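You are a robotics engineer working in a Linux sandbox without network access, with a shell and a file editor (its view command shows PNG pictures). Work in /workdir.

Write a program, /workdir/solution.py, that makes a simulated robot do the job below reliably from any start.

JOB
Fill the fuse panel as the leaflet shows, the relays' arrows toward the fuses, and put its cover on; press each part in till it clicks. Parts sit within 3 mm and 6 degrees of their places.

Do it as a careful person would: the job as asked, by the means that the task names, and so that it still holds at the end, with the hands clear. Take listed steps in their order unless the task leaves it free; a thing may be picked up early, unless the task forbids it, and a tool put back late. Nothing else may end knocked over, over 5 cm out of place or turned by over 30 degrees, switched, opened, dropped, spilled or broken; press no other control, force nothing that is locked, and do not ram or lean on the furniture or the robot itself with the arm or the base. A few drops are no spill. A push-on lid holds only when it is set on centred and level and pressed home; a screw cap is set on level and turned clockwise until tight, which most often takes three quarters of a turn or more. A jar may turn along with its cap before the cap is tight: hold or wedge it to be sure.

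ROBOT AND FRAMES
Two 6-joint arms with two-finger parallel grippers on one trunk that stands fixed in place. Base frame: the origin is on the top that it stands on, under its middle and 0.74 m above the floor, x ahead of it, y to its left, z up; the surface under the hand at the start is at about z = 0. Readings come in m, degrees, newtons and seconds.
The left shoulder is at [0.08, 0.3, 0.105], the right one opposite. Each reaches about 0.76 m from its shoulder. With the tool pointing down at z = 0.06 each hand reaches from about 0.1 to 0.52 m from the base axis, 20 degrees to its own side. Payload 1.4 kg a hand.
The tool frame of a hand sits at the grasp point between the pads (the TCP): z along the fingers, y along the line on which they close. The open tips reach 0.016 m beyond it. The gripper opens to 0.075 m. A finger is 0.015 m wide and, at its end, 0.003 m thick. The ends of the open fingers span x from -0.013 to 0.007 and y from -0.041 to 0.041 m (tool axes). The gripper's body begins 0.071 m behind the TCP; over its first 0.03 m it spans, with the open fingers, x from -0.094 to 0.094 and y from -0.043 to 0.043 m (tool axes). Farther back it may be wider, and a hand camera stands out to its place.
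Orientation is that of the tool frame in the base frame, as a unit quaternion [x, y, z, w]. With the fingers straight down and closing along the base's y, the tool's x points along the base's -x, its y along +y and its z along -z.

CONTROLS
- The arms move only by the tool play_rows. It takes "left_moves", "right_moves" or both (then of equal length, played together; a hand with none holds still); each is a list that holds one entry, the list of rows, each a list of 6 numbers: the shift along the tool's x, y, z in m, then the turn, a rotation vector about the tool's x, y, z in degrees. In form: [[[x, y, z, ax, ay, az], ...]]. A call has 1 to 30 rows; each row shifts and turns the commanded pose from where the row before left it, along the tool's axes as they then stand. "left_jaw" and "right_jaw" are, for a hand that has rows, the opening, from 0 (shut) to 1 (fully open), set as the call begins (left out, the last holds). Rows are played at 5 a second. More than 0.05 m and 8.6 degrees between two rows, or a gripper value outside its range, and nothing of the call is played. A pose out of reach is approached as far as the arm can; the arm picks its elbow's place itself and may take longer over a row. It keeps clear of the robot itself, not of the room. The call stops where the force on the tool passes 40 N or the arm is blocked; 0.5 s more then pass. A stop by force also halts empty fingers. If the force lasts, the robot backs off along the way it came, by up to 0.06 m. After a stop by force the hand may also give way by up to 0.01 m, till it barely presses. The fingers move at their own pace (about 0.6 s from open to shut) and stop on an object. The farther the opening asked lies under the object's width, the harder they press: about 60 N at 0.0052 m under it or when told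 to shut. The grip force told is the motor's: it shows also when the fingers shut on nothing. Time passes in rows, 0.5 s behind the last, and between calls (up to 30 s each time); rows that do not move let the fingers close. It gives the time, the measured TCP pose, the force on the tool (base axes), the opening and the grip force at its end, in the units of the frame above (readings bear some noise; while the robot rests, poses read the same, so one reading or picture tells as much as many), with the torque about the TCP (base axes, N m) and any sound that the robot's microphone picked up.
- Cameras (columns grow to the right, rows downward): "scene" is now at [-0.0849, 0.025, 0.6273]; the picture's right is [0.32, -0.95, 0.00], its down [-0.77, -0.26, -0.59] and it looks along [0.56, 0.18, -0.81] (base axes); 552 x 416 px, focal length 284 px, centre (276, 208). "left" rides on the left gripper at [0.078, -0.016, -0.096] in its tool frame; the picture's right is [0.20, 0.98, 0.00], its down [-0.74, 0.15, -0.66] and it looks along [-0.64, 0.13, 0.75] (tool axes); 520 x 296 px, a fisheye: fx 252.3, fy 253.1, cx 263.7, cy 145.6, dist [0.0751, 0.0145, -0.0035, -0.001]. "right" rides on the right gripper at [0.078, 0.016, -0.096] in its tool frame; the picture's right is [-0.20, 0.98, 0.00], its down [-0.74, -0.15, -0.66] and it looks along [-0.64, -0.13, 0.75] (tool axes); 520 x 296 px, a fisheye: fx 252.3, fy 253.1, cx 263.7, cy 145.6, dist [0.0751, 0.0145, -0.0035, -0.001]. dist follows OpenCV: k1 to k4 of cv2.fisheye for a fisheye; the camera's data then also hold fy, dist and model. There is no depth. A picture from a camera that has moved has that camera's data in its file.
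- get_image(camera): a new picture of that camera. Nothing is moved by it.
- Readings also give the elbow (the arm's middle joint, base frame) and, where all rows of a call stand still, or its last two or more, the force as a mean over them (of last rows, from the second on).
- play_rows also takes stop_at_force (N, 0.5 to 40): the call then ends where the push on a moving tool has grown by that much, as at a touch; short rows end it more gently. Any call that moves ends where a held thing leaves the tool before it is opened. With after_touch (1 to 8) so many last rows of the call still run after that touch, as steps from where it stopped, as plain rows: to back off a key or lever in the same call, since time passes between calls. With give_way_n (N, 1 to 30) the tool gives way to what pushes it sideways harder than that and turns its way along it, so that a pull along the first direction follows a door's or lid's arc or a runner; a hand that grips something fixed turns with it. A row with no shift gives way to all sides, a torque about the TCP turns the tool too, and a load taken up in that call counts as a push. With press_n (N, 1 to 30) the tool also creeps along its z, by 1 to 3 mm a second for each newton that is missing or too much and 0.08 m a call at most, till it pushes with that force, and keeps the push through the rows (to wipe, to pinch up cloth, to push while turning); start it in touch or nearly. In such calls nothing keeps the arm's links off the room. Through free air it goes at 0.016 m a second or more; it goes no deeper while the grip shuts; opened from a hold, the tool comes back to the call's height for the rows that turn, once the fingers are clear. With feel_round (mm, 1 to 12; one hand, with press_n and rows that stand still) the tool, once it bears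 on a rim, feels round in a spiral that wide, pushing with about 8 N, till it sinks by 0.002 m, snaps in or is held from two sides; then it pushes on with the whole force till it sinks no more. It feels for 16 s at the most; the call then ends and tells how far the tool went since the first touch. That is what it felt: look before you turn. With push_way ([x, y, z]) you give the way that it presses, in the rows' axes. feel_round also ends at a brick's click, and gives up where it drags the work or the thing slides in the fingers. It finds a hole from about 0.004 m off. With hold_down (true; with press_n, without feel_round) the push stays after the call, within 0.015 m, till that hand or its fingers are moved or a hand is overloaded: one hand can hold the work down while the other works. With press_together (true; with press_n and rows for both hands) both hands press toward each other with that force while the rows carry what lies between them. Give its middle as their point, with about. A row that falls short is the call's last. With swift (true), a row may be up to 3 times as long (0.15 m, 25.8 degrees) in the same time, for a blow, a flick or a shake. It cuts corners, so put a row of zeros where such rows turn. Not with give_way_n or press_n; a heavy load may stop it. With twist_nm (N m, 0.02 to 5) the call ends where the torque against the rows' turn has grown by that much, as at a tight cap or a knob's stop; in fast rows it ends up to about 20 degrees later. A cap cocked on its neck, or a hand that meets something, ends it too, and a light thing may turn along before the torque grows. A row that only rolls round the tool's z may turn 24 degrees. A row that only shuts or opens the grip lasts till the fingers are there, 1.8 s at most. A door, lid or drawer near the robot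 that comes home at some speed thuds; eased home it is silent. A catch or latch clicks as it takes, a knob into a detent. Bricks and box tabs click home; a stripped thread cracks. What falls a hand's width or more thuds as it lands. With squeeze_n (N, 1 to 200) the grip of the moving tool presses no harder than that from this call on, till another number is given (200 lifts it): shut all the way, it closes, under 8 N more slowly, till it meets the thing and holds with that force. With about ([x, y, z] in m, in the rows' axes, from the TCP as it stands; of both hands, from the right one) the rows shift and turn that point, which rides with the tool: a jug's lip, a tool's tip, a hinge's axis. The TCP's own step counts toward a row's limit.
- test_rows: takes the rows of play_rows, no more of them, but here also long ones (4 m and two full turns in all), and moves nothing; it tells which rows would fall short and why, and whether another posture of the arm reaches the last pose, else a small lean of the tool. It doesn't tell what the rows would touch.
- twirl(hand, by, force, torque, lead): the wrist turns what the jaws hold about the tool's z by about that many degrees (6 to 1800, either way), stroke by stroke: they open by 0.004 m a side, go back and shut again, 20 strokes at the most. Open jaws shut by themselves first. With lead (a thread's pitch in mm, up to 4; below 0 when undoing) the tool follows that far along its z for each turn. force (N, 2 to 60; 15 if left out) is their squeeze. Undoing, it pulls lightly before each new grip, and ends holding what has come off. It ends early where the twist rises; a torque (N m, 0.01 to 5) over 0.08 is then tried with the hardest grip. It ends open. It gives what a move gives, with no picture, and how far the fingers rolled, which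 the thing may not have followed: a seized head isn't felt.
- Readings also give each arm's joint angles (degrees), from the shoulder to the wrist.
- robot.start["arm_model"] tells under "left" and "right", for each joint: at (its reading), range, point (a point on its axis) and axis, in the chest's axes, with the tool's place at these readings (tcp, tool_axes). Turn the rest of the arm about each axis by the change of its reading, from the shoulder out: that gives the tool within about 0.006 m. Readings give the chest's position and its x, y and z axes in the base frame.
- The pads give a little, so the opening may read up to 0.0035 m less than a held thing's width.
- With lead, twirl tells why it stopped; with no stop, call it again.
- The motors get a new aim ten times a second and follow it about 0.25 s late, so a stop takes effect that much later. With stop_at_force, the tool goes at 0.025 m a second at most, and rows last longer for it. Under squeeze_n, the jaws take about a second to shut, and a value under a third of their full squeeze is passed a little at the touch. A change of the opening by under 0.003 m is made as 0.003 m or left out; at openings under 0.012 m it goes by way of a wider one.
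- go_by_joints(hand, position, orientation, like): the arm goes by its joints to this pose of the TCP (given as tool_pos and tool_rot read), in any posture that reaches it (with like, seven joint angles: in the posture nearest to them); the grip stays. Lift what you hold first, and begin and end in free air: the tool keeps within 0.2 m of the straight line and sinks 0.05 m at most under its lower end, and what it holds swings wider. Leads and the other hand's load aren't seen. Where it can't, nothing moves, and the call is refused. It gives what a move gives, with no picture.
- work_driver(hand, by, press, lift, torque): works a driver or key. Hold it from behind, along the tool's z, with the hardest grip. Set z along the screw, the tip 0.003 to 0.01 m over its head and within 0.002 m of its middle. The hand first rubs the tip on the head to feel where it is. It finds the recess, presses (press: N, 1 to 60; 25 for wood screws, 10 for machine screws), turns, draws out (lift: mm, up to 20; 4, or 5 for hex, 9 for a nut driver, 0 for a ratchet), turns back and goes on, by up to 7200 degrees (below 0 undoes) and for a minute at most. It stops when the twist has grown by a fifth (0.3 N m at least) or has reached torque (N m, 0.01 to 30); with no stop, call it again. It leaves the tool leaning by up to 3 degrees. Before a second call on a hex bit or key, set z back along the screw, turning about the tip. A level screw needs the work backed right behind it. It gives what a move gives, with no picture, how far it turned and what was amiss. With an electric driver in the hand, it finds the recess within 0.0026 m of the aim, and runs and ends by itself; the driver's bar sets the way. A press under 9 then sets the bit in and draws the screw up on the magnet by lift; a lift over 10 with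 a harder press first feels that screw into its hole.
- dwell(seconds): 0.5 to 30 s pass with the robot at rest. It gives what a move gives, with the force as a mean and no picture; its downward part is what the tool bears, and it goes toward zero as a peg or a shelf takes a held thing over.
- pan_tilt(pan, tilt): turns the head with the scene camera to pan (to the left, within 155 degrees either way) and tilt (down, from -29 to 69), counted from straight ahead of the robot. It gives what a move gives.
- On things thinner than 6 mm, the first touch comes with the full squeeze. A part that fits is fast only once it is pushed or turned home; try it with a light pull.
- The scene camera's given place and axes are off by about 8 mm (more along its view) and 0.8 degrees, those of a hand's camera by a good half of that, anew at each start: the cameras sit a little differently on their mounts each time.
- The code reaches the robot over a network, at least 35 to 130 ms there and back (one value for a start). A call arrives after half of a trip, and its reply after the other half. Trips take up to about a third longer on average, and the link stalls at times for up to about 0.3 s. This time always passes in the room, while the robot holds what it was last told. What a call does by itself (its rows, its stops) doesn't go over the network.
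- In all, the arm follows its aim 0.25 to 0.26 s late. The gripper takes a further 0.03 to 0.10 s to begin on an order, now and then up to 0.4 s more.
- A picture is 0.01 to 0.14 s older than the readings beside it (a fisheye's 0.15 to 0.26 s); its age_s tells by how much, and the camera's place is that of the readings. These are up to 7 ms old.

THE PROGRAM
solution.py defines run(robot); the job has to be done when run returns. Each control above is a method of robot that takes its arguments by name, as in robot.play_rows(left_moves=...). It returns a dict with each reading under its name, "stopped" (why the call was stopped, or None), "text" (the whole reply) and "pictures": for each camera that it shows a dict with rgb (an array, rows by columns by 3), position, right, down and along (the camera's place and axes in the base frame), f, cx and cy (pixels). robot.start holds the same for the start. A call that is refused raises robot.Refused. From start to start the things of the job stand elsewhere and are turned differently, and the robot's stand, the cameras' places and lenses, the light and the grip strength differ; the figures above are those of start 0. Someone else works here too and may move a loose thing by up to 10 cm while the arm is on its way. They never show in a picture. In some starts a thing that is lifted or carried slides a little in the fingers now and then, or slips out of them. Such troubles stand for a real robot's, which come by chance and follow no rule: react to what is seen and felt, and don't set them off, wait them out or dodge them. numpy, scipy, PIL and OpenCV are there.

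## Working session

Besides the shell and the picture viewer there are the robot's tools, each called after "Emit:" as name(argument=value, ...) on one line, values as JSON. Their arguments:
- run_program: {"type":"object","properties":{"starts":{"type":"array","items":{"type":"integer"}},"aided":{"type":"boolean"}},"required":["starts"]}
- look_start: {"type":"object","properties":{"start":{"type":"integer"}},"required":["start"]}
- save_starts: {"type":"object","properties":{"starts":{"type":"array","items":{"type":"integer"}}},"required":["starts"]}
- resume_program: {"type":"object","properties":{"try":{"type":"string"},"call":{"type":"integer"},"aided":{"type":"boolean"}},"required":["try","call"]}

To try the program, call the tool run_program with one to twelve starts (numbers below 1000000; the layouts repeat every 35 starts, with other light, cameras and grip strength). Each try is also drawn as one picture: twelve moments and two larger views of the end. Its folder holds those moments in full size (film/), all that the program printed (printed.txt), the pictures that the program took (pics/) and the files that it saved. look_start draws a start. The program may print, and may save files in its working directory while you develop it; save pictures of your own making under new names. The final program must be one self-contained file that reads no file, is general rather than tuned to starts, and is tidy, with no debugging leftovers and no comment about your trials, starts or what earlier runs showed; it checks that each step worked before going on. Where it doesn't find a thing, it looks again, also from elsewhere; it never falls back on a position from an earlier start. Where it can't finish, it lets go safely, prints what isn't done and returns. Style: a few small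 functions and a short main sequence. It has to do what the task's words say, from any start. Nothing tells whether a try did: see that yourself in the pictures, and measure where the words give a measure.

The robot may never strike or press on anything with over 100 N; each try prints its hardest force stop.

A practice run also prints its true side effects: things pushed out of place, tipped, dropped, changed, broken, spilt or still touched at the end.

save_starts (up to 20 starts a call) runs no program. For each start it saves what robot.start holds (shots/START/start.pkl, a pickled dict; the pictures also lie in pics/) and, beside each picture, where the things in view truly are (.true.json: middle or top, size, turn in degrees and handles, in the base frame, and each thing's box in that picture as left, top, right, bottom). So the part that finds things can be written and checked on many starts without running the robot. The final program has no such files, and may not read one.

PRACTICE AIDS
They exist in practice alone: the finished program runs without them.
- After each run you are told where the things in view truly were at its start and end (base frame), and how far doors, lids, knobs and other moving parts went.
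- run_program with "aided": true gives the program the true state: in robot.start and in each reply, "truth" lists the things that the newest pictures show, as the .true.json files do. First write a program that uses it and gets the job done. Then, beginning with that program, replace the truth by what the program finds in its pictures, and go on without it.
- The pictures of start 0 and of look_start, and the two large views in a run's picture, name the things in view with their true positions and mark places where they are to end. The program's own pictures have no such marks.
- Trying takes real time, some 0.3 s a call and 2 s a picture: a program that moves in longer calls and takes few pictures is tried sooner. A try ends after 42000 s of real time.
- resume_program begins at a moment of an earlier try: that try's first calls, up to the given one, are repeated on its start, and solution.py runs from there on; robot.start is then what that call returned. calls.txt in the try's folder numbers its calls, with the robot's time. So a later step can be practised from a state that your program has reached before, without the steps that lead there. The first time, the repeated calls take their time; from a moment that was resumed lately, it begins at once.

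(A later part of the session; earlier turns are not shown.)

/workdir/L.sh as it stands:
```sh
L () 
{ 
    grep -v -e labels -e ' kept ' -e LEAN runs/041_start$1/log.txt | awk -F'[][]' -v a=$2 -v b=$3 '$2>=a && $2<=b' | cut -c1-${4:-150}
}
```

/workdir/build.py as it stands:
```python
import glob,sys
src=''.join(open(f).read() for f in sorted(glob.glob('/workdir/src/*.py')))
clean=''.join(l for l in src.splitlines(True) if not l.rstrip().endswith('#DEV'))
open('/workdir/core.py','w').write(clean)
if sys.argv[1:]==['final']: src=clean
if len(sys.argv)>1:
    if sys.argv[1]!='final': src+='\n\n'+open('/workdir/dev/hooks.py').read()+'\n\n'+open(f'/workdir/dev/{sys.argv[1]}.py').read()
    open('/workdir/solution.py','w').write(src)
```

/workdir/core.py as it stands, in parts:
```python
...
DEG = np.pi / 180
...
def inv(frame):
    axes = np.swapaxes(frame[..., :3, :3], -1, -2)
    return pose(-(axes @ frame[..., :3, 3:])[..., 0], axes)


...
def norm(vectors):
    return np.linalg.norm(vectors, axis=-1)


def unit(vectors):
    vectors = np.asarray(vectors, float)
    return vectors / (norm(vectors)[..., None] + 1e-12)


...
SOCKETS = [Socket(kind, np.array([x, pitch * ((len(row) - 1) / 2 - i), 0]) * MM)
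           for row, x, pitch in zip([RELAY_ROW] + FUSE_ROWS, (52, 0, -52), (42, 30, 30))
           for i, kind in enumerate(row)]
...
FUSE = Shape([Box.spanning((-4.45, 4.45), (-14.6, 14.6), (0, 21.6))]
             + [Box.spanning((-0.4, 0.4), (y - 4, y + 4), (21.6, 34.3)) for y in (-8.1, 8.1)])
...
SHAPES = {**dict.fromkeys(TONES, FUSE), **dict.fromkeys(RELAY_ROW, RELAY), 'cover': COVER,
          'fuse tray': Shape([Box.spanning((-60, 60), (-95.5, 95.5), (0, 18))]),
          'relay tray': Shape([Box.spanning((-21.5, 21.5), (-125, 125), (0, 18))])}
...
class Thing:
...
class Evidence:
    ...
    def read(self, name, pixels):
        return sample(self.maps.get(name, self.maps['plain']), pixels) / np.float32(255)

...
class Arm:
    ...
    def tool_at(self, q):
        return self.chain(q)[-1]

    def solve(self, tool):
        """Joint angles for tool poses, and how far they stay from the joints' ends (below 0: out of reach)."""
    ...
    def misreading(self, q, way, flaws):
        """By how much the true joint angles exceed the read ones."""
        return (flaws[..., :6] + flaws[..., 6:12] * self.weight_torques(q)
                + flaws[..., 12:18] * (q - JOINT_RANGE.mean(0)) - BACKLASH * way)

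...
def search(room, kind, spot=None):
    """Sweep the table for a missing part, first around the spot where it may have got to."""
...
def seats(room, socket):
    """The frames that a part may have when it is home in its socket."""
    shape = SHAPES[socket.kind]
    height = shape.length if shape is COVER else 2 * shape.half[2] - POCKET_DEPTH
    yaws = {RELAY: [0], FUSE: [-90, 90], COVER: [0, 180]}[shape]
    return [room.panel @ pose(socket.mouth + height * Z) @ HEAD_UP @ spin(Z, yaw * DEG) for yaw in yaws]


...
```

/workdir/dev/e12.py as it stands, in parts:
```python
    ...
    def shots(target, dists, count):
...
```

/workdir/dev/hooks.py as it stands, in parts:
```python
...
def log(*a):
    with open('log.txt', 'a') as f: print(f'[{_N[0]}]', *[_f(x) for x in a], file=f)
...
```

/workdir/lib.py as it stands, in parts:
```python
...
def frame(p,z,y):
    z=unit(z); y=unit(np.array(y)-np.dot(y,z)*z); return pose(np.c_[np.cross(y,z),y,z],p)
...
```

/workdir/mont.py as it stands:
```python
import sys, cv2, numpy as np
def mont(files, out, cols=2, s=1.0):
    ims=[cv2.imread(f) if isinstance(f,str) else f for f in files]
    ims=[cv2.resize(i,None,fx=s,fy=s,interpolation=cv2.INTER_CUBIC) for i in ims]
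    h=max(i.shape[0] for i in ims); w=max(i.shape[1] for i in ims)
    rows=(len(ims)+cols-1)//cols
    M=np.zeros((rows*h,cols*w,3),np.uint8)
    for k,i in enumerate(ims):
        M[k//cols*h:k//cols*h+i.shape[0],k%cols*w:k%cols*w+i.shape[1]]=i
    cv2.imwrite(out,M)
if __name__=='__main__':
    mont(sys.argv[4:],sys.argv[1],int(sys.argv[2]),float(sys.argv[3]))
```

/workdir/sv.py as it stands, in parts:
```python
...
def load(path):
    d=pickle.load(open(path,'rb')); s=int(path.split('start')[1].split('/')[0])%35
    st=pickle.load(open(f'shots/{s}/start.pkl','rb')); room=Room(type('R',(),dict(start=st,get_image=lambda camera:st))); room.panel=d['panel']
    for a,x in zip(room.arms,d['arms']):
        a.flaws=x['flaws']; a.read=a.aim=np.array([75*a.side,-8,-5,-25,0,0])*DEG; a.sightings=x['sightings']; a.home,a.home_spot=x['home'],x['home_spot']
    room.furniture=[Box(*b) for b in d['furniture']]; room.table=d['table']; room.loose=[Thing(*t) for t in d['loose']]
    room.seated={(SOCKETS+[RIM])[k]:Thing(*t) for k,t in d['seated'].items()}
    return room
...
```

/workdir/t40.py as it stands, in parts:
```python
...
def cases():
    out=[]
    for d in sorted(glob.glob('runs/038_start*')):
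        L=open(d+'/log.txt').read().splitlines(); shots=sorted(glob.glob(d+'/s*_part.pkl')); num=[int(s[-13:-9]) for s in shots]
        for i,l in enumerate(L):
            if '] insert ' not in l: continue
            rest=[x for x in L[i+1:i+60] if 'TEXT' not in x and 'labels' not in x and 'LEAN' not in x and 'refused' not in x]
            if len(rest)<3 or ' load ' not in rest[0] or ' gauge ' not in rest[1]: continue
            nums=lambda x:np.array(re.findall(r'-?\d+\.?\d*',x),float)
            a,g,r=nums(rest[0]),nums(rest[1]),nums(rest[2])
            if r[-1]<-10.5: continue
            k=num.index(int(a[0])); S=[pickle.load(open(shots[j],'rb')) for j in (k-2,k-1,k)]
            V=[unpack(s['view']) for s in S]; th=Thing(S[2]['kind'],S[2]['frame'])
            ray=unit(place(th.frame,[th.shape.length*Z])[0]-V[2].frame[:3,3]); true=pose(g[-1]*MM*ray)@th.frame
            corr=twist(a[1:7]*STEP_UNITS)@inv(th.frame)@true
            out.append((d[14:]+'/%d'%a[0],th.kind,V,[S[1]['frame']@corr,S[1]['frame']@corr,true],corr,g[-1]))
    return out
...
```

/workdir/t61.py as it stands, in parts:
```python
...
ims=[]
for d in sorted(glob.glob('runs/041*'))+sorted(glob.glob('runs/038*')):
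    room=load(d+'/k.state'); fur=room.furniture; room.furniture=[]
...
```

View /workdir/v/a.png

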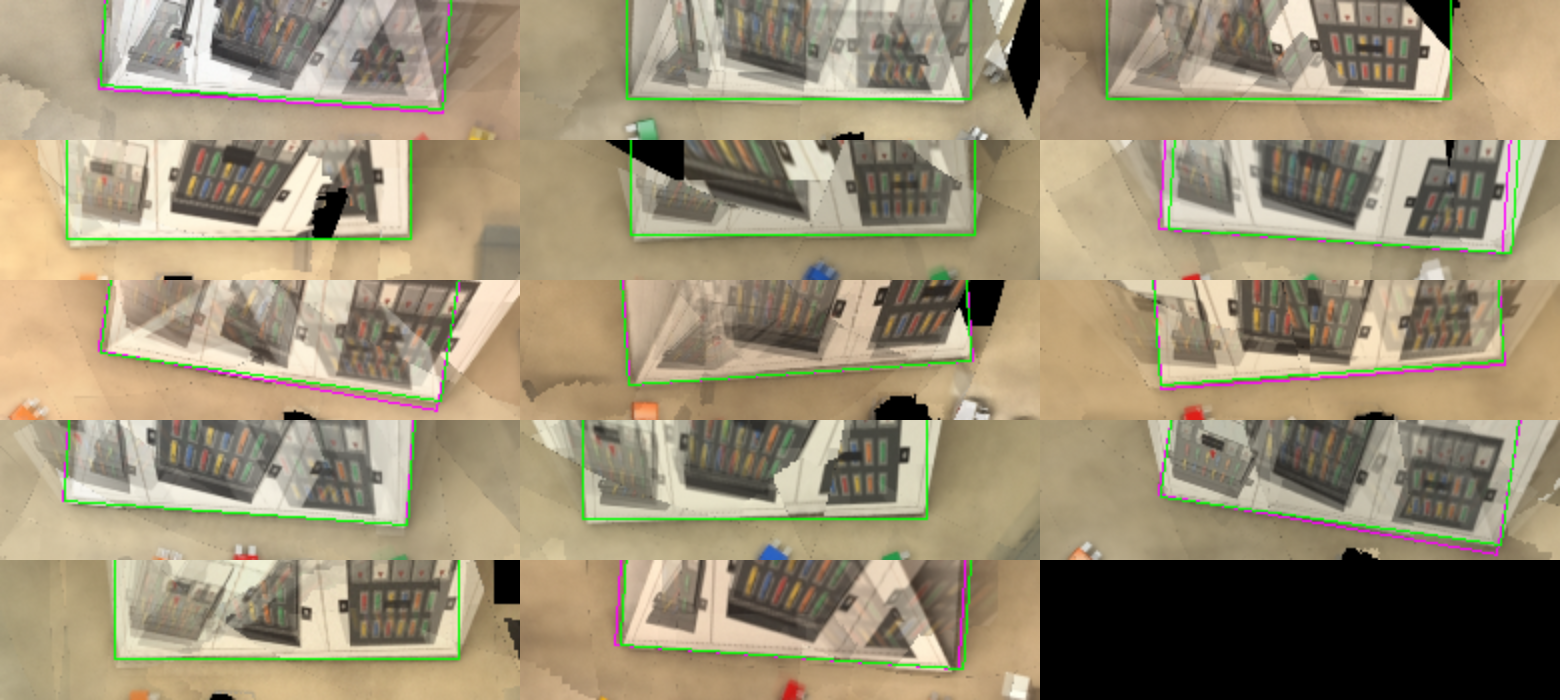

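```bash
cd /workdir && . ./L.sh; grep -n 'inspected.*303\.\|inspected.* 30[0-9]\.[0-9] 37' runs/041_start55/log.txt | head -3; L 55 815 845 190; echo ...; grep -B4 'missed the' runs/041*/log.txt | grep -v -e kept -e seated -e '^--' | cut -d/ -f2- | sed 's/041_start//; s/.log.txt//' | cut -c1-120
```

```text
371:[1593] inspected green [303.6 373.0 34.4] [-0.0 -0.0 -1.0] 1.11 2536.0
[821] inspected green [304.5 371.8 28.8] [-0.0 0.0 -1.0] 1.17 1329.7
[826] pre green left 0 tilt 0 open 24.9 q 1.11 cost 0.12
[831] down [-0.7 -0.3 -2.8]
[833] no offer [0.0 0.0 1.0]
[836] TEXT play_rows row 6 (left hand): the force on the tool passed its limit at 53 N (the readings are from after the stop)
[836] TROUBLE the left arm was stopped: stopped in row 6 (left hand): the force on the tool passed its limit at 53 N (the readings are from after the stop); the commanded pose is now the mea
[839] TEXT play_rows row 6 (left hand): the held thing left the tool
[839] TROUBLE the left arm was stopped: stopped in row 6 (left hand): the held thing left the tool; the commanded pose is now the measured one 1359.6
[844] inspected blue [430.2 372.4 4.5] [-1.0 0.0 0.0] 1.34 1365.7
...
37-[1008] pre blue left 1 tilt 14 open 45.2 q 1.07 cost 0.82
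37-[1012] down [0.4 0.7 0.9]
37-[1018] load [-0.6 0.7 0.3 -0.2 0.4 -0.2] 0.92
37-[1023] offered [-2.7 -0.0 -8.4 -0.1 0.7 1.3] 1.09 lean 10 [211.3 36.2 89.0]
37:[1031] TROUBLE the right hand missed the blue part 1711.9
41-[1597] pre yellow left 1 tilt 14 open 45.2 q 1.15 cost 0.82
41-[1603] down [-2.4 1.0 -1.7]
41-[1609] load [0.5 -0.7 -0.2 0.2 -0.2 0.0] 1.24
41-[1614] offered [-3.3 1.5 -7.5 0.0 0.6 0.2] 1.17 lean 10 [286.0 133.9 70.6]
41:[1623] TROUBLE the right hand missed the yellow part 2633.6
42-[682] pre yellow left 1 tilt 8 open 45.2 q 1.21 cost 0.28
42-[688] down [-1.6 1.4 -2.4]
42-[694] load [0.5 -0.9 0.1 0.0 -1.0 -0.0] 1.11
42-[699] offered [-3.0 1.0 -9.1 0.1 -0.7 -0.2] 1.02 lean 10 [249.9 96.2 77.8]
42:[708] TROUBLE the right hand missed the yellow part 1224.0
42-[998] pre green left 1 tilt 0 open 45.2 q 1.03 cost 0.66
42-[1003] down [-1.6 -0.2 -2.7]
42-[1009] load [0.3 -0.4 0.3 0.2 0.6 -0.0] 0.97
42-[1014] offered [-3.3 -4.3 -2.8 -0.1 1.2 0.2] 0.98 lean 0 [277.9 19.1 75.9]
42:[1023] TROUBLE the right hand missed the green part 1728.4
42-[1114] pre red left 1 tilt 8 open 45.2 q 1.05 cost 4.41
42-[1117] down [-0.9 -0.3 -0.2]
42-[1123] load [0.8 -0.3 -1.2 0.2 -0.2 -0.1] 1.16
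42-[1129] offered [-3.1 -1.8 -8.6 -0.1 -2.4 -2.1] 1.12 lean 10 [301.0 115.0 87.4]
42:[1138] TROUBLE the right hand missed the red part 1907.6
42-[1293] pre orange left 1 tilt 14 open 45.2 q 1.11 cost 0.82
42-[1299] down [-1.5 0.4 0.2]
42-[1305] load [0.6 -0.8 -0.2 -0.0 1.9 -0.1] 1.09
42-[1310] offered [-0.9 -4.1 -2.9 0.1 0.7 0.4] 1.07 lean 0 [315.2 100.5 91.2]
42:[1319] TROUBLE the right hand missed the orange part 2195.8
55-[587] load [0.2 0.0 -0.2 0.1 -0.4 -0.2] 0.95
55-[592] offered [0.7 -2.2 -5.6 0.2 0.3 0.3] 1.0 lean 10 [247.8 -91.3 102.3]
55-[592] print 0.36 grey
55-[601] LEAN left 4 [0.1 0.7 -0.3 -2.8 -0.2 0.1] [-62.3 -2.8 37.8 -82.8 9.0 65.2]
55:[601] TROUBLE the left hand missed the grey part 998.0
66-[1057] pre green left 1 tilt 15 open 45.2 q 1.27 cost 0.82
66-[1063] down [-1.6 1.8 -0.6]
66-[1069] load [0.3 -0.2 0.7 -0.1 -0.1 -0.0] 1.07
66-[1074] offered [-1.6 -4.5 -4.7 0.0 0.6 0.2] 1.01 lean 0 [237.9 100.6 92.6]
66:[1081] TROUBLE the right hand missed the green part 1800.2
66-[1102] pre green left 1 tilt 0 open 45.2 q 1.18 cost 0.23
66-[1106] down [-2.7 2.0 0.2]
66-[1112] load [-0.4 0.0 0.1 -0.3 -0.3 -0.1] 1.04
66-[1117] offered [-0.7 -4.8 -3.4 0.0 0.9 -0.3] 1.02 lean 0 [278.3 129.2 65.6]
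66:[1126] TROUBLE the right hand missed the green part 1858.2
```

```bash
cd /workdir && . ./L.sh; L 42 699 745 120 | head -12; L 66 1081 1104 120 | head; rm -f v/a.png; f() { ls runs/041_start$1/s*_part.jpg | awk -F'/s' -v a=$2 -v b=$3 '{n=substr($NF,1,4)+0; if(n>=a&&n<=b) print}'; }; python3 mont.py v/a.png 6 0.7 $(f 42 694 708) $(f 42 1009 1023) $(f 42 1123 1138) $(f 66 1069 1081) $(f 66 1112 1126) $(f 41 1609 1623) $(f 37 1018 1031) $(f 55 587 601)
```

```text
[699] offered [-3.0 1.0 -9.1 0.1 -0.7 -0.2] 1.02 lean 10 [249.9 96.2 77.8]
[708] TROUBLE the right hand missed the yellow part 1224.0
[718] laid [211.2 266.5 7.1]
[728] inspected yellow [210.8 268.7 3.6] [-1.0 0.0 0.0] 1.18 1254.7
[733] pre yellow left 1 tilt 0 open 45.2 q 1.26 cost 0.66
[738] down [-2.6 -0.2 -2.8]
[744] load [0.1 -0.9 0.1 0.0 -0.1 0.2] 1.18
[1081] TROUBLE the right hand missed the green part 1800.2
[1091] laid [139.4 136.9 4.0]
[1097] inspected green [139.0 138.4 4.5] [-1.0 0.0 0.0] 1.25 1822.2
[1102] pre green left 1 tilt 0 open 45.2 q 1.18 cost 0.23
```

View /workdir/v/a.png

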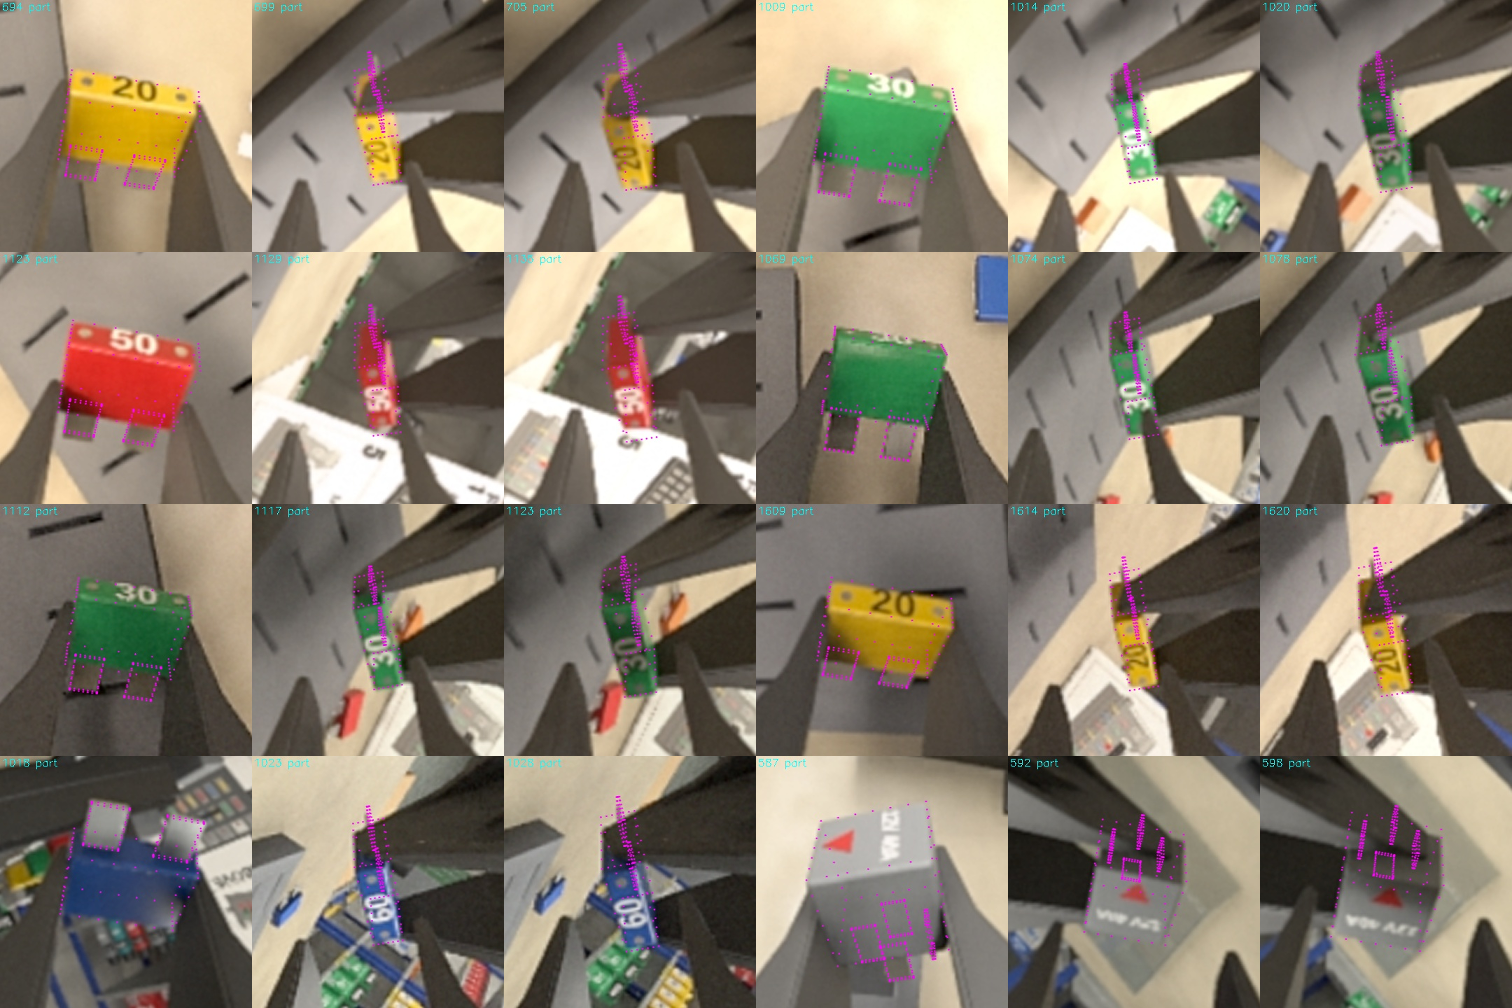

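```bash
cd /workdir && sed -n 699,709p runs/041_start42/calls.txt; cat > dev/d3.py <<'E'
def run(robot):
    s = robot.start
    print({k: s[k] for k in s if k.endswith(('opening', 'grasp_force', 'wrist_force', 'tool_pos'))})
    for c in ('left', 'right', 'scene'): robot.get_image(camera=c)
E
python3 build.py d3
```

```text
699 1211.4 s get_image
700 1213.2 s play_rows
701 1214.5 s play_rows
702 1215.7 s play_rows
703 1216.9 s play_rows
704 1218.2 s play_rows
705 1218.3 s get_image
706 1220.3 s play_rows
707 1222.0 s play_rows
708 1224.0 s play_rows
709 1225.5 s play_rows
```

Emit:
resume_program(try="041_start42", call=707)

```text
start 42: the program ran to its end; ended at 1222 s after 3 calls; force stops 0; side effects: fp fuse10 is still touched; picture: runs/044_start42/film.png
truly, at the start (base frame, m): fifty amp fuse middle [0.476, 0.209, 0.005], turned 26.0 degrees; thirty amp fuse middle [0.378, 0.236, 0.005], turned -54.0 degrees; twenty amp fuse middle [0.076, -0.135, 0.005], turned -114.0 degrees; sixty amp fuse middle [0.413, -0.054, 0.005], turned 6.0 degrees; forty amp fuse middle [0.187, 0.102, 0.005], turned -26.0 degrees; thirty amp fuse middle [0.223, 0.176, 0.005], turned -12.0 degrees; twenty amp fuse middle [0.211, -0.126, 0.005], turned -94.0 degrees; sixty amp fuse middle [0.215, -0.034, 0.005], turned 85.0 degrees; fifty amp fuse middle [0.425, -0.112, 0.021], turned -27.0 degrees; twenty amp fuse middle [0.131, -0.047, 0.005], turned -62.0 degrees; forty amp fuse middle [0.463, -0.01, 0.005], turned -88.0 degrees; thirty amp fuse middle [0.317, 0.279, 0.005], turned 9.0 degrees; grey relay middle [0.152, -0.173, 0.014], turned 73.0 degrees; grey relay middle [0.218, -0.315, 0.014], turned -3.0 degrees; grey relay middle [0.18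, -0.49, 0.014], turned -177.0 degrees; white relay middle [0.08, -0.616, 0.014], turned 73.0 degrees
truly, at the end (base frame, m): fifty amp fuse middle [0.476, 0.209, 0.005], turned 26.0 degrees; thirty amp fuse middle [0.378, 0.236, 0.005], turned -54.0 degrees; twenty amp fuse middle [0.076, -0.135, 0.005], turned -114.0 degrees; sixty amp fuse middle [0.413, -0.054, 0.005], turned 6.0 degrees; forty amp fuse middle [0.187, 0.102, 0.005], turned -26.0 degrees; thirty amp fuse middle [0.223, 0.176, 0.005], turned -12.0 degrees; twenty amp fuse middle [0.211, -0.126, 0.005], turned -94.0 degrees; sixty amp fuse middle [0.215, -0.034, 0.005], turned 85.0 degrees; fifty amp fuse middle [0.425, -0.112, 0.021], turned -27.0 degrees; twenty amp fuse middle [0.253, 0.102, 0.063], turned 80.0 degrees; forty amp fuse middle [0.463, -0.01, 0.005], turned -88.0 degrees; thirty amp fuse middle [0.317, 0.279, 0.005], turned 9.0 degrees; grey relay middle [0.383, -0.2, 0.042], turned -90.0 degrees; white relay middle [0.383, -0.158, 0.042], turned -90.0 degrees; grey relay middle [0.383, -0.116, 0.042], turned -90.0 degrees; grey relay middle [0.383, -0.242, 0.042], turned -90.0 degrees
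{'left_tool_pos': [0.2529, 0.1038, 0.0787], 'left_wrist_force': [3.7, -0.1, -0.3], 'left_opening': 0.0283, 'left_grasp_force': 52.0, 'right_tool_pos': [0.2385, 0.0914, 0.0952], 'right_wrist_force': [-2.8, -3.4, 0.2], 'right_opening': 0.0, 'right_grasp_force': 40.0}
```

```bash
cd /workdir && ls runs/044_start42/pics | tail -12; rm -f v/a.png; python3 mont.py v/a.png 2 1.5 $(ls -t runs/044_start42/pics/*.png | head -3 | grep -v scene)
```

```text
766_left.json
766_left.png
767_right.json
767_right.png
768_scene.json
768_scene.png
```

View /workdir/v/a.png

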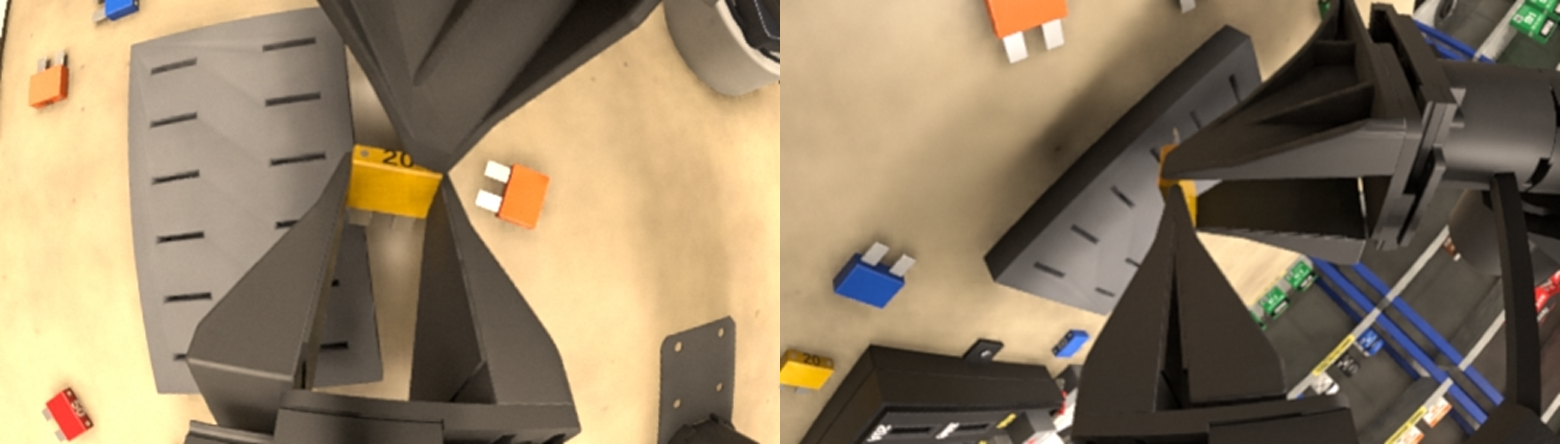

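```bash
cd /workdir && cat > t62.py <<'E'
from sv import *
import re
def vec(l): return np.array([float(x) for x in re.search(r'\[([-\d. ]+)\]',l[l.index(']')+1:])[1].split()])
R=[]
for d in sorted(glob.glob('runs/041*')+glob.glob('runs/038*')):
    L=open(d+'/log.txt').read().splitlines(); shots=sorted(glob.glob(d+'/s*_part.pkl')); nums=[int(f[-13:-9]) for f in shots]
    for i,l in enumerate(L):
        if ' offered ' not in l: continue
        n=int(l[1:l.index(']')]); rest=L[i+1:i+12]; 
        end=[k for k,x in enumerate(rest) if ' gauge ' in x or 'TROUBLE' in x or ' offered ' in x or 'laid' in x]
        if not end or n not in nums: continue
        x=rest[end[0]]
        if ' gauge ' not in x and 'missed' not in x: continue
        k=nums.index(n); a,b=[pickle.load(open(shots[j],'rb')) for j in (k,k+1)]
        ray=unit(a['frame'][:3,3]-a['view']['frame'][:3,3]); loc=ray@a['frame'][:3,:3]
        d1=vec(l)[:3]@loc; d2=(b['frame']-a['frame'])[:3,3]@ray*1000
        if ' gauge ' in x:
            ld=[y for y in rest[:end[0]] if ' load ' in y][0]; e=vec(ld)[:3]@loc+float(x.split()[-1])
        else: e=np.nan
        R.append((d.split('start')[1],SHAPES[a['kind']] is FUSE,d1,d2,e))
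for fuse in (0,1):
    A=np.array([r[2:] for r in R if r[1]==fuse]); ok=~np.isnan(A[:,2]); B=A[ok]
    print('fuse' if fuse else 'relay',len(A),'d1 %.1f+-%.1f d2 %.1f+-%.1f taker err %.1f+-%.1f giver err %.1f+-%.1f'%(B[:,0].mean(),B[:,0].std(),B[:,1].mean(),B[:,1].std(),B[:,2].mean(),B[:,2].std(),B.sum(1).mean(),B.sum(1).std()))
    print(' missed',A[~ok,:2].tolist() and A[~ok,:2].round(1).tolist())
    c=np.polyfit(B[:,0]+B[:,1],B.sum(1),1); print(' best weight',c,'resid',(np.polyval(c,B[:,0]+B[:,1])-B.sum(1)).std())
    for s in sorted({r[0] for r in R}):
        G=np.array([sum(r[2:]) for r in R if r[0]==s and r[1]==fuse]); print('   ',s,G.round(0)) if fuse else 0
E
python3 t62.py
```

```text
relay 63 d1 -0.5+-3.2 d2 0.1+-0.7 taker err -1.6+-3.4 giver err -1.9+-3.3
 missed [[-4.9, 0.6]]
 best weight [ 0.5 -1.7] resid 2.926722955008423
fuse 124 d1 -1.2+-3.5 d2 -0.2+-0.6 taker err 0.3+-4.1 giver err -1.1+-2.9
 missed [[-4.1, -0.3], [-6.6, 0.2], [-6.8, -0.7], [-7.5, -0.4], [-0.3, 0.2], [-5.3, 0.3], [-0.3, 0.0], [-1.8, 0.1], [-0.5, -0.2]]
 best weight [ 0.2 -0.8] resid 2.8787440520807897
    0 [-4. -3. -2. -4. -3. -1. -1. -5. -3. -0.  4. -4. -3.]
    12 [-1. -2. -3. -4. -5. -5. -3.  3. -2.]
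    27 []
    36 [-2. -1. -0.  2.  1.  1.  2. -1.  4. -3.  1.  0.]
    37 [ 4. -1.  2. -2. nan  3.  8.  5.  3. -2. -2.  1.]
    41 [-3.  0. -0. -2. -1.  5. -0.  2. -3.  1. -1. nan  0.]
    42 [nan  3.  1.  2. -6. nan  3. nan -1.  1. nan -2. -1. -1.  1.  5.]
    52 [-2. -8. -6. -6. -3. -6. -6. -8. -1. -3. -6. -7.]
    55 [-1.  4.  0. -4.  2.  1. -0. -5. -3. -5.]
    62 []
    66 [ 2. -2.  1.  0. nan nan -2.  3. -0.  0. -1.  2. -0. -3.]
    7 []
    9 [-1. -3. -3. -1. -3. -2. -2. -3.  1. nan -3. -0. -0.]
```

```bash
cd /workdir && awk -F'[][]' '($2>=821 && $2<=840)||($2>=1585 && $2<=1640)' runs/041_start55/log.txt | cut -c1-140; python3 - <<'E'
from sv import *
D=pickle.load(open('runs/041_start55/data.pk','rb'))
room=load('runs/041_start55/k5.state'); arm=room.arms[0]; k=0
for i,(n,read,aim,F,T) in enumerate(D):
    p=arm.tool_at(read+arm.misreading(read,0,arm.flaws))[:3,3]*1000
    if n=='left' and norm(p[:2]-[304,372])<30 and p[2]<110 and k<22:
        k+=1; print(i,p,(arm.tool_at(aim)-arm.tool_at(read))[:3,3]*1000,F)
E
```

```text
[821] inspected green [304.5 371.8 28.8] [-0.0 0.0 -1.0] 1.17 1329.7
[826] pre green left 0 tilt 0 open 24.9 q 1.11 cost 0.12
[831] down [-0.7 -0.3 -2.8]
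[833] LEAN left 5 [0.4 -3.9 -6.7 8.6 0.6 0.2] [13.9 12.2 21.2 -28.7 -1.1 -15.9]
[833] no offer [0.0 0.0 1.0]
[836] TEXT play_rows row 6 (left hand): the force on the tool passed its limit at 53 N (the readings are from after the stop)
[836] TROUBLE the left arm was stopped: stopped in row 6 (left hand): the force on the tool passed its limit at 53 N (the readings are from 
[839] TEXT play_rows row 6 (left hand): the held thing left the tool
[839] TROUBLE the left arm was stopped: stopped in row 6 (left hand): the held thing left the tool; the commanded pose is now the measured o
[1593] inspected green [303.6 373.0 34.4] [-0.0 -0.0 -1.0] 1.11 2536.0
[1598] pre green left 1 tilt 2 open 45.2 q 1.12 cost 0.06
[1603] down [-0.5 -0.4 -5.0]
[1605] LEAN left 5 [0.3 -4.0 -6.7 8.9 -1.7 -1.4] [24.0 4.0 30.3 -32.5 -0.6 62.8]
[1605] no offer [0.0 0.0 1.0]
[1608] TEXT play_rows row 5 (left hand): the force on the tool passed its limit at 44 N (the readings are from after the stop)
[1608] TROUBLE the left arm was stopped: stopped in row 5 (left hand): the force on the tool passed its limit at 44 N (the readings are from
[1611] LEAN left 5 [-2.1 -3.9 -6.4 8.3 -1.7 0.3] [9.1 6.3 27.1 -27.8 21.0 72.3]
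[1614] TEXT play_rows row 5 (left hand): the force on the tool passed its limit at 60 N (the readings are from after the stop)
[1614] TROUBLE the left arm was stopped: stopped in row 5 (left hand): the force on the tool passed its limit at 60 N (the readings are from
[1617] LEAN left 6 [-3.6 -3.6 -6.1 8.4 -2.5 0.0] [-1.0 6.5 29.3 -26.9 36.1 82.8]
[1620] TEXT play_rows row 4 (left hand): the force on the tool passed its limit at 55 N (the readings are from after the stop)
[1620] TROUBLE the left arm was stopped: stopped in row 4 (left hand): the force on the tool passed its limit at 55 N (the readings are from
[1623] TEXT play_rows row 5 (left hand): the force on the tool passed its limit at 46 N (the readings are from after the stop)
[1623] TROUBLE the left arm was stopped: stopped in row 5 (left hand): the force on the tool passed its limit at 46 N (the readings are from
[1626] TEXT play_rows row 6 (left hand): the force on the tool passed its limit at 44 N (the readings are from after the stop)
[1626] TROUBLE the left arm was stopped: stopped in row 6 (left hand): the force on the tool passed its limit at 44 N (the readings are from
[1629] TEXT play_rows row 6 (left hand): the force on the tool passed its limit at 43 N (the readings are from after the stop)
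[1629] TROUBLE the left arm was stopped: stopped in row 6 (left hand): the force on the tool passed its limit at 43 N (the readings are from
363 [302.8 371.2  80.9] [-5.3 -0.3 -4.4] [-0.6, -1.0, 1.3]
364 [303.  373.5  54.3] [-0.3 -0.1 -6.2] [0.8, -0.6, 1.9]
365 [306.5 374.2  54.6] [6.6 2.1 6.4] [0.2, -0.6, -2.4]
366 [305.9 373.3  55.8] [1.7 1.6 7.6] [1.5, -1.3, -2.2]
367 [304.6 373.7  56.4] [1.3 4.2 7.3] [0.3, -0.8, -2.8]
368 [304.2 374.2  40. ] [-3.   2.3 -5.9] [-0.4, -0.3, 1.6]
369 [303.4 373.8  39.1] [-2.2  2.7 -5.1] [1.5, -1.2, 2.8]
370 [302.6 372.9  41.1] [ 1.1  3.9 46.1] [-11.1, -4.0, -33.4]
371 [306.4 367.6  46.4] [ 0.1 -0.2  0.2] [0.0, 0.1, 4.2]
372 [306.7 352.4  88.8] [ 0.4  0.  -0. ] [0.2, 0.8, -0.2]
736 [282.7 372.9  83.7] [ 1.3 -1.5 -1.4] [2.1, 0.3, 1.6]
737 [299.4 372.5  81. ] [1.8 3.8 1.9] [-3.5, -2.5, -1.7]
738 [301.4 371.4  55.3] [-0.3 -0.3 -6.7] [0.2, -0.3, 2.2]
739 [303.7 372.2  54.8] [ 1.1 -2.9  2.2] [4.1, 1.9, -0.8]
740 [302.2 371.3  55.6] [ 4.4 -1.7  9. ] [-0.1, 0.1, -3.0]
741 [303.5 371.5  57.9] [ 4.  -2.   7.6] [-0.7, 0.6, -2.2]
742 [303.5 371.1  38.8] [-1.5 -3.9 -5.2] [-0.1, 0.7, 2.7]
743 [303.7 371.2  38.8] [-1.7 -4.  -5.2] [-1.3, 0.8, 1.4]
744 [302.4 370.7  40.5] [ 2.2 -2.5 46.8] [-2.7, -3.8, -36.0]
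745 [306.  368.1  40.3] [ 0.2 -1.  -0.1] [1.3, -0.6, 0.3]
746 [305.6 364.5  41.6] [  4.9 -13.8  43.5] [-7.8, 9.5, -34.8]
747 [306.  364.7  42.2] [ 0.9 -1.6  0.1] [-1.7, -0.8, 0.2]
```

```bash
cd /workdir && cat > t63.py <<'E'
from sv import *
import re
R=[]
for d in sorted(glob.glob('runs/041*')+glob.glob('runs/038*')):
    L=open(d+'/log.txt').read().splitlines()
    ins=[i for i,l in enumerate(L) if '] insert ' in l]
    for i in ins:
        name=L[i-1].split()[2]
        if any(L[j-1].split()[2]==name for j in ins if j>i): 
            last=False
        else: last=True
        end=next((j for j in range(i+1,len(L)) if re.search('TROUBLE|=== seated|laid',L[j])),len(L)-1)
        seg=L[i:end+1]; rubs=sum(' rub ' in x for x in seg); res='ok' if 'seated' in seg[-1] else seg[-1].split('] ')[1][:40]
        if not last: R.append((np.nan,np.nan,rubs,res,d[-7:],L[i])); continue
        st=pickle.load(open(f'{d}/{name}.state','rb')); room=load(f'{d}/{name}.state'); k=int(L[i].split()[2]=='right'); arm=room.arms[k]
        ld=Thing(*st['arms'][k]['load']); so=SOCKETS[int(L[i].split()[3])]
        q,sp=max([arm.solve(s@inv(ld.frame)) for s in seats(room,so)],key=lambda x:x[1])
        R.append((q[2]/DEG,np.arccos(ld.frame[2,2])/DEG,rubs,res,d[-7:],L[i]))
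A=np.array([r[:3] for r in R])
for lo,hi in ((-70,-45),(-45,-36),(-36,-26),(-26,-10),(-10,10),(10,80)):
    m=(A[:,0]>=lo)&(A[:,0]<hi); print(lo,hi,m.sum(),'rubs',A[m,2].mean() if m.any() else 0)
for lo,hi in ((0,5),(5,15),(15,25),(25,40)):
    m=(A[:,1]>=lo)&(A[:,1]<hi); print('lean',lo,hi,m.sum(),'rubs',A[m,2].mean() if m.any() else 0)
for r in R:
    if r[3]!='ok' or r[2]>2: print(np.round(r[:3]),*r[3:])
E
python3 t63.py
```

```text
-70 -45 0 rubs 0
-45 -36 4 rubs 1.0
-36 -26 7 rubs 1.0
-26 -10 7 rubs 1.0
-10 10 37 rubs 1.027027027027027
10 80 120 rubs 1.0
lean 0 5 82 rubs 1.0
lean 5 15 76 rubs 1.013157894736842
lean 15 25 11 rubs 1.0
lean 25 40 6 rubs 1.0
[nan nan 12.] laid [392.0 -58.1 28.4] _start0 [361] insert left 0 axis 0
[nan nan 12.] laid [404.1 -102.4 20.1] _start0 [1974] insert left 16 axis 0
[nan nan 12.] laid [364.2 -40.9 20.4] start12 [1481] insert left 14 axis 0
[nan nan  1.] TROUBLE the left arm was stopped: stoppe start12 [1642] insert left 14 axis 0
[nan nan  1.] TROUBLE the left arm was stopped: stoppe start12 [2002] insert left 13 axis 0
[nan nan  8.] laid [87.1 43.6 29.8] start36 [334] insert right 1 axis 1
[nan nan  0.] TROUBLE the left arm was stopped: stoppe start66 [254] insert left 1 axis 1
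[nan nan  0.] TROUBLE the left arm was stopped: stoppe start66 [429] insert left 0 axis 1
```

```bash
cd /workdir && . ./L.sh; L 36 305 420 130; echo; L 66 235 272 130; grep LEAN runs/041_start66/log.txt | head -5
```

```text
[306] pre grey left 0 tilt 0 open 43.7 q 0.86 cost 0.03
[311] down [-2.9 2.0 -0.9]
[317] load [-0.7 -0.3 -1.0 -0.7 0.3 0.3] 0.77
[322] offered [-13.1 2.8 -4.4 1.9 -0.3 1.2] 0.89 lean 10 [328.3 14.6 86.8]
[322] print -0.01 grey
[334] insert right 1 axis 1
[339] load [7.3 0.2 6.6 -0.1 0.0 -0.2] 0.91
[342] gauge [15.4 -1.6 -13.8] shift -5.19
[352] rub 0.0 [-1.4 -4.0 -11.8]
[360] rub 2.0 [0.5 -4.0 -11.8]
[370] rub -2.0 [-1.6 -3.9 -11.8]
[380] rub 0.7 [-1.7 -3.7 -11.7]
[381] stuck [-1.7 -3.7 -11.7]
[384] load [-0.2 0.2 0.5 0.0 0.3 0.0] 0.94
[387] gauge [15.4 -0.4 -17.4] shift -0.8
[395] rub 0.0 [-1.2 -3.6 -11.8]
[405] rub 2.0 [2.3 -3.6 -11.8]
[415] rub -2.0 [-1.3 -3.3 -11.8]

[236] load [0.3 -0.1 -0.7 -0.3 -0.3 0.1] 0.62
[241] offered [-0.5 4.3 2.1 -0.5 0.4 -0.1] 1.29 lean 29 [194.8 78.0 71.3]
[241] print -0.26 white
[254] insert left 1 axis 1
[259] load [-0.3 -0.0 -0.1 0.0 -0.9 -0.3] 0.8
[262] gauge [14.5 0.0 -17.3] shift -1.19
[271] TEXT play_rows row 24 (left hand): the force on the tool passed its limit at 40 N (the readings are from after the stop)
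[271] TROUBLE the left arm was stopped: stopped in row 24 (left hand): the force on the tool passed its limit at 40 N (the reading
[438] LEAN left 4 [-0.1 2.4 -3.6 2.2 -0.5 -0.4] [-51.0 44.3 -40.2 -18.2 16.3 48.5]
[1127] LEAN left 4 [-0.9 0.5 -0.7 -0.1 -2.8 0.1] [-10.0 -7.6 44.1 -47.0 -28.7 75.5]
```

```bash
cd /workdir && grep -h ' print ' runs/04*/log.txt runs/038*/log.txt | awk '{printf "%s%s ", $3, substr($4,1,1)}' | tr ' ' '\n' | sort -n | tr '\n' ' '; echo; grep -h ' head ' runs/04*/log.txt runs/038*/log.txt | head; rm -f v/a.png; f() { ls runs/041_start$1/s*.jpg | awk -F'/s' -v a=$2 -v b=$3 '{n=substr($NF,1,4)+0; if(n>=a&&n<=b) print}'; }; python3 mont.py v/a.png 6 0.72 $(f 36 305 385)
```

```text
-0.26w -0.25w -0.25w -0.24w -0.24w -0.24w -0.24w -0.24w -0.24w -0.23w -0.22w -0.22w -0.22w -0.22w -0.21w -0.21w -0.21w -0.21w -0.21w -0.21w -0.21w -0.21w -0.21w -0.2w -0.2w -0.2w -0.2w -0.19w -0.19w -0.19w -0.18w -0.18w -0.18w -0.17w -0.17w -0.17w -0.16w -0.14w -0.14w -0.14w -0.11g -0.09g -0.07w -0.01g 0.05g 0.09g 0.1g 0.15g 0.19g 0.21g 0.22g 0.22g 0.23g 0.23g 0.23g 0.24g 0.24g 0.25g 0.25g 0.26g 0.26g 0.26g 0.27g 0.27g 0.27g 0.27g 0.29g 0.29g 0.29g 0.29g 0.29g 0.3g 0.3g 0.31g 0.32g 0.32g 0.33g 0.33g 0.33g 0.33w 0.34g 0.34g 0.34g 0.34g 0.35g 0.35g 0.36g 0.36g 0.36g 0.36g 0.36g 0.37g 0.37g 0.37g 0.37g 0.37g 0.37g 0.37g 0.38g 0.38g 0.38g 0.38g 0.39g 0.39g 0.4g 0.4g 0.41g 
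[435] head [0.1 -0.1 -0.0 0.0]
[447] head [0.1 -0.1 -0.1 0.1]
[459] head [0.0 -0.1 -0.0 0.0]
[260] head [-0.0 0.1 0.0 -0.0]
[422] head [0.0 0.0 -0.0 -0.0]
```

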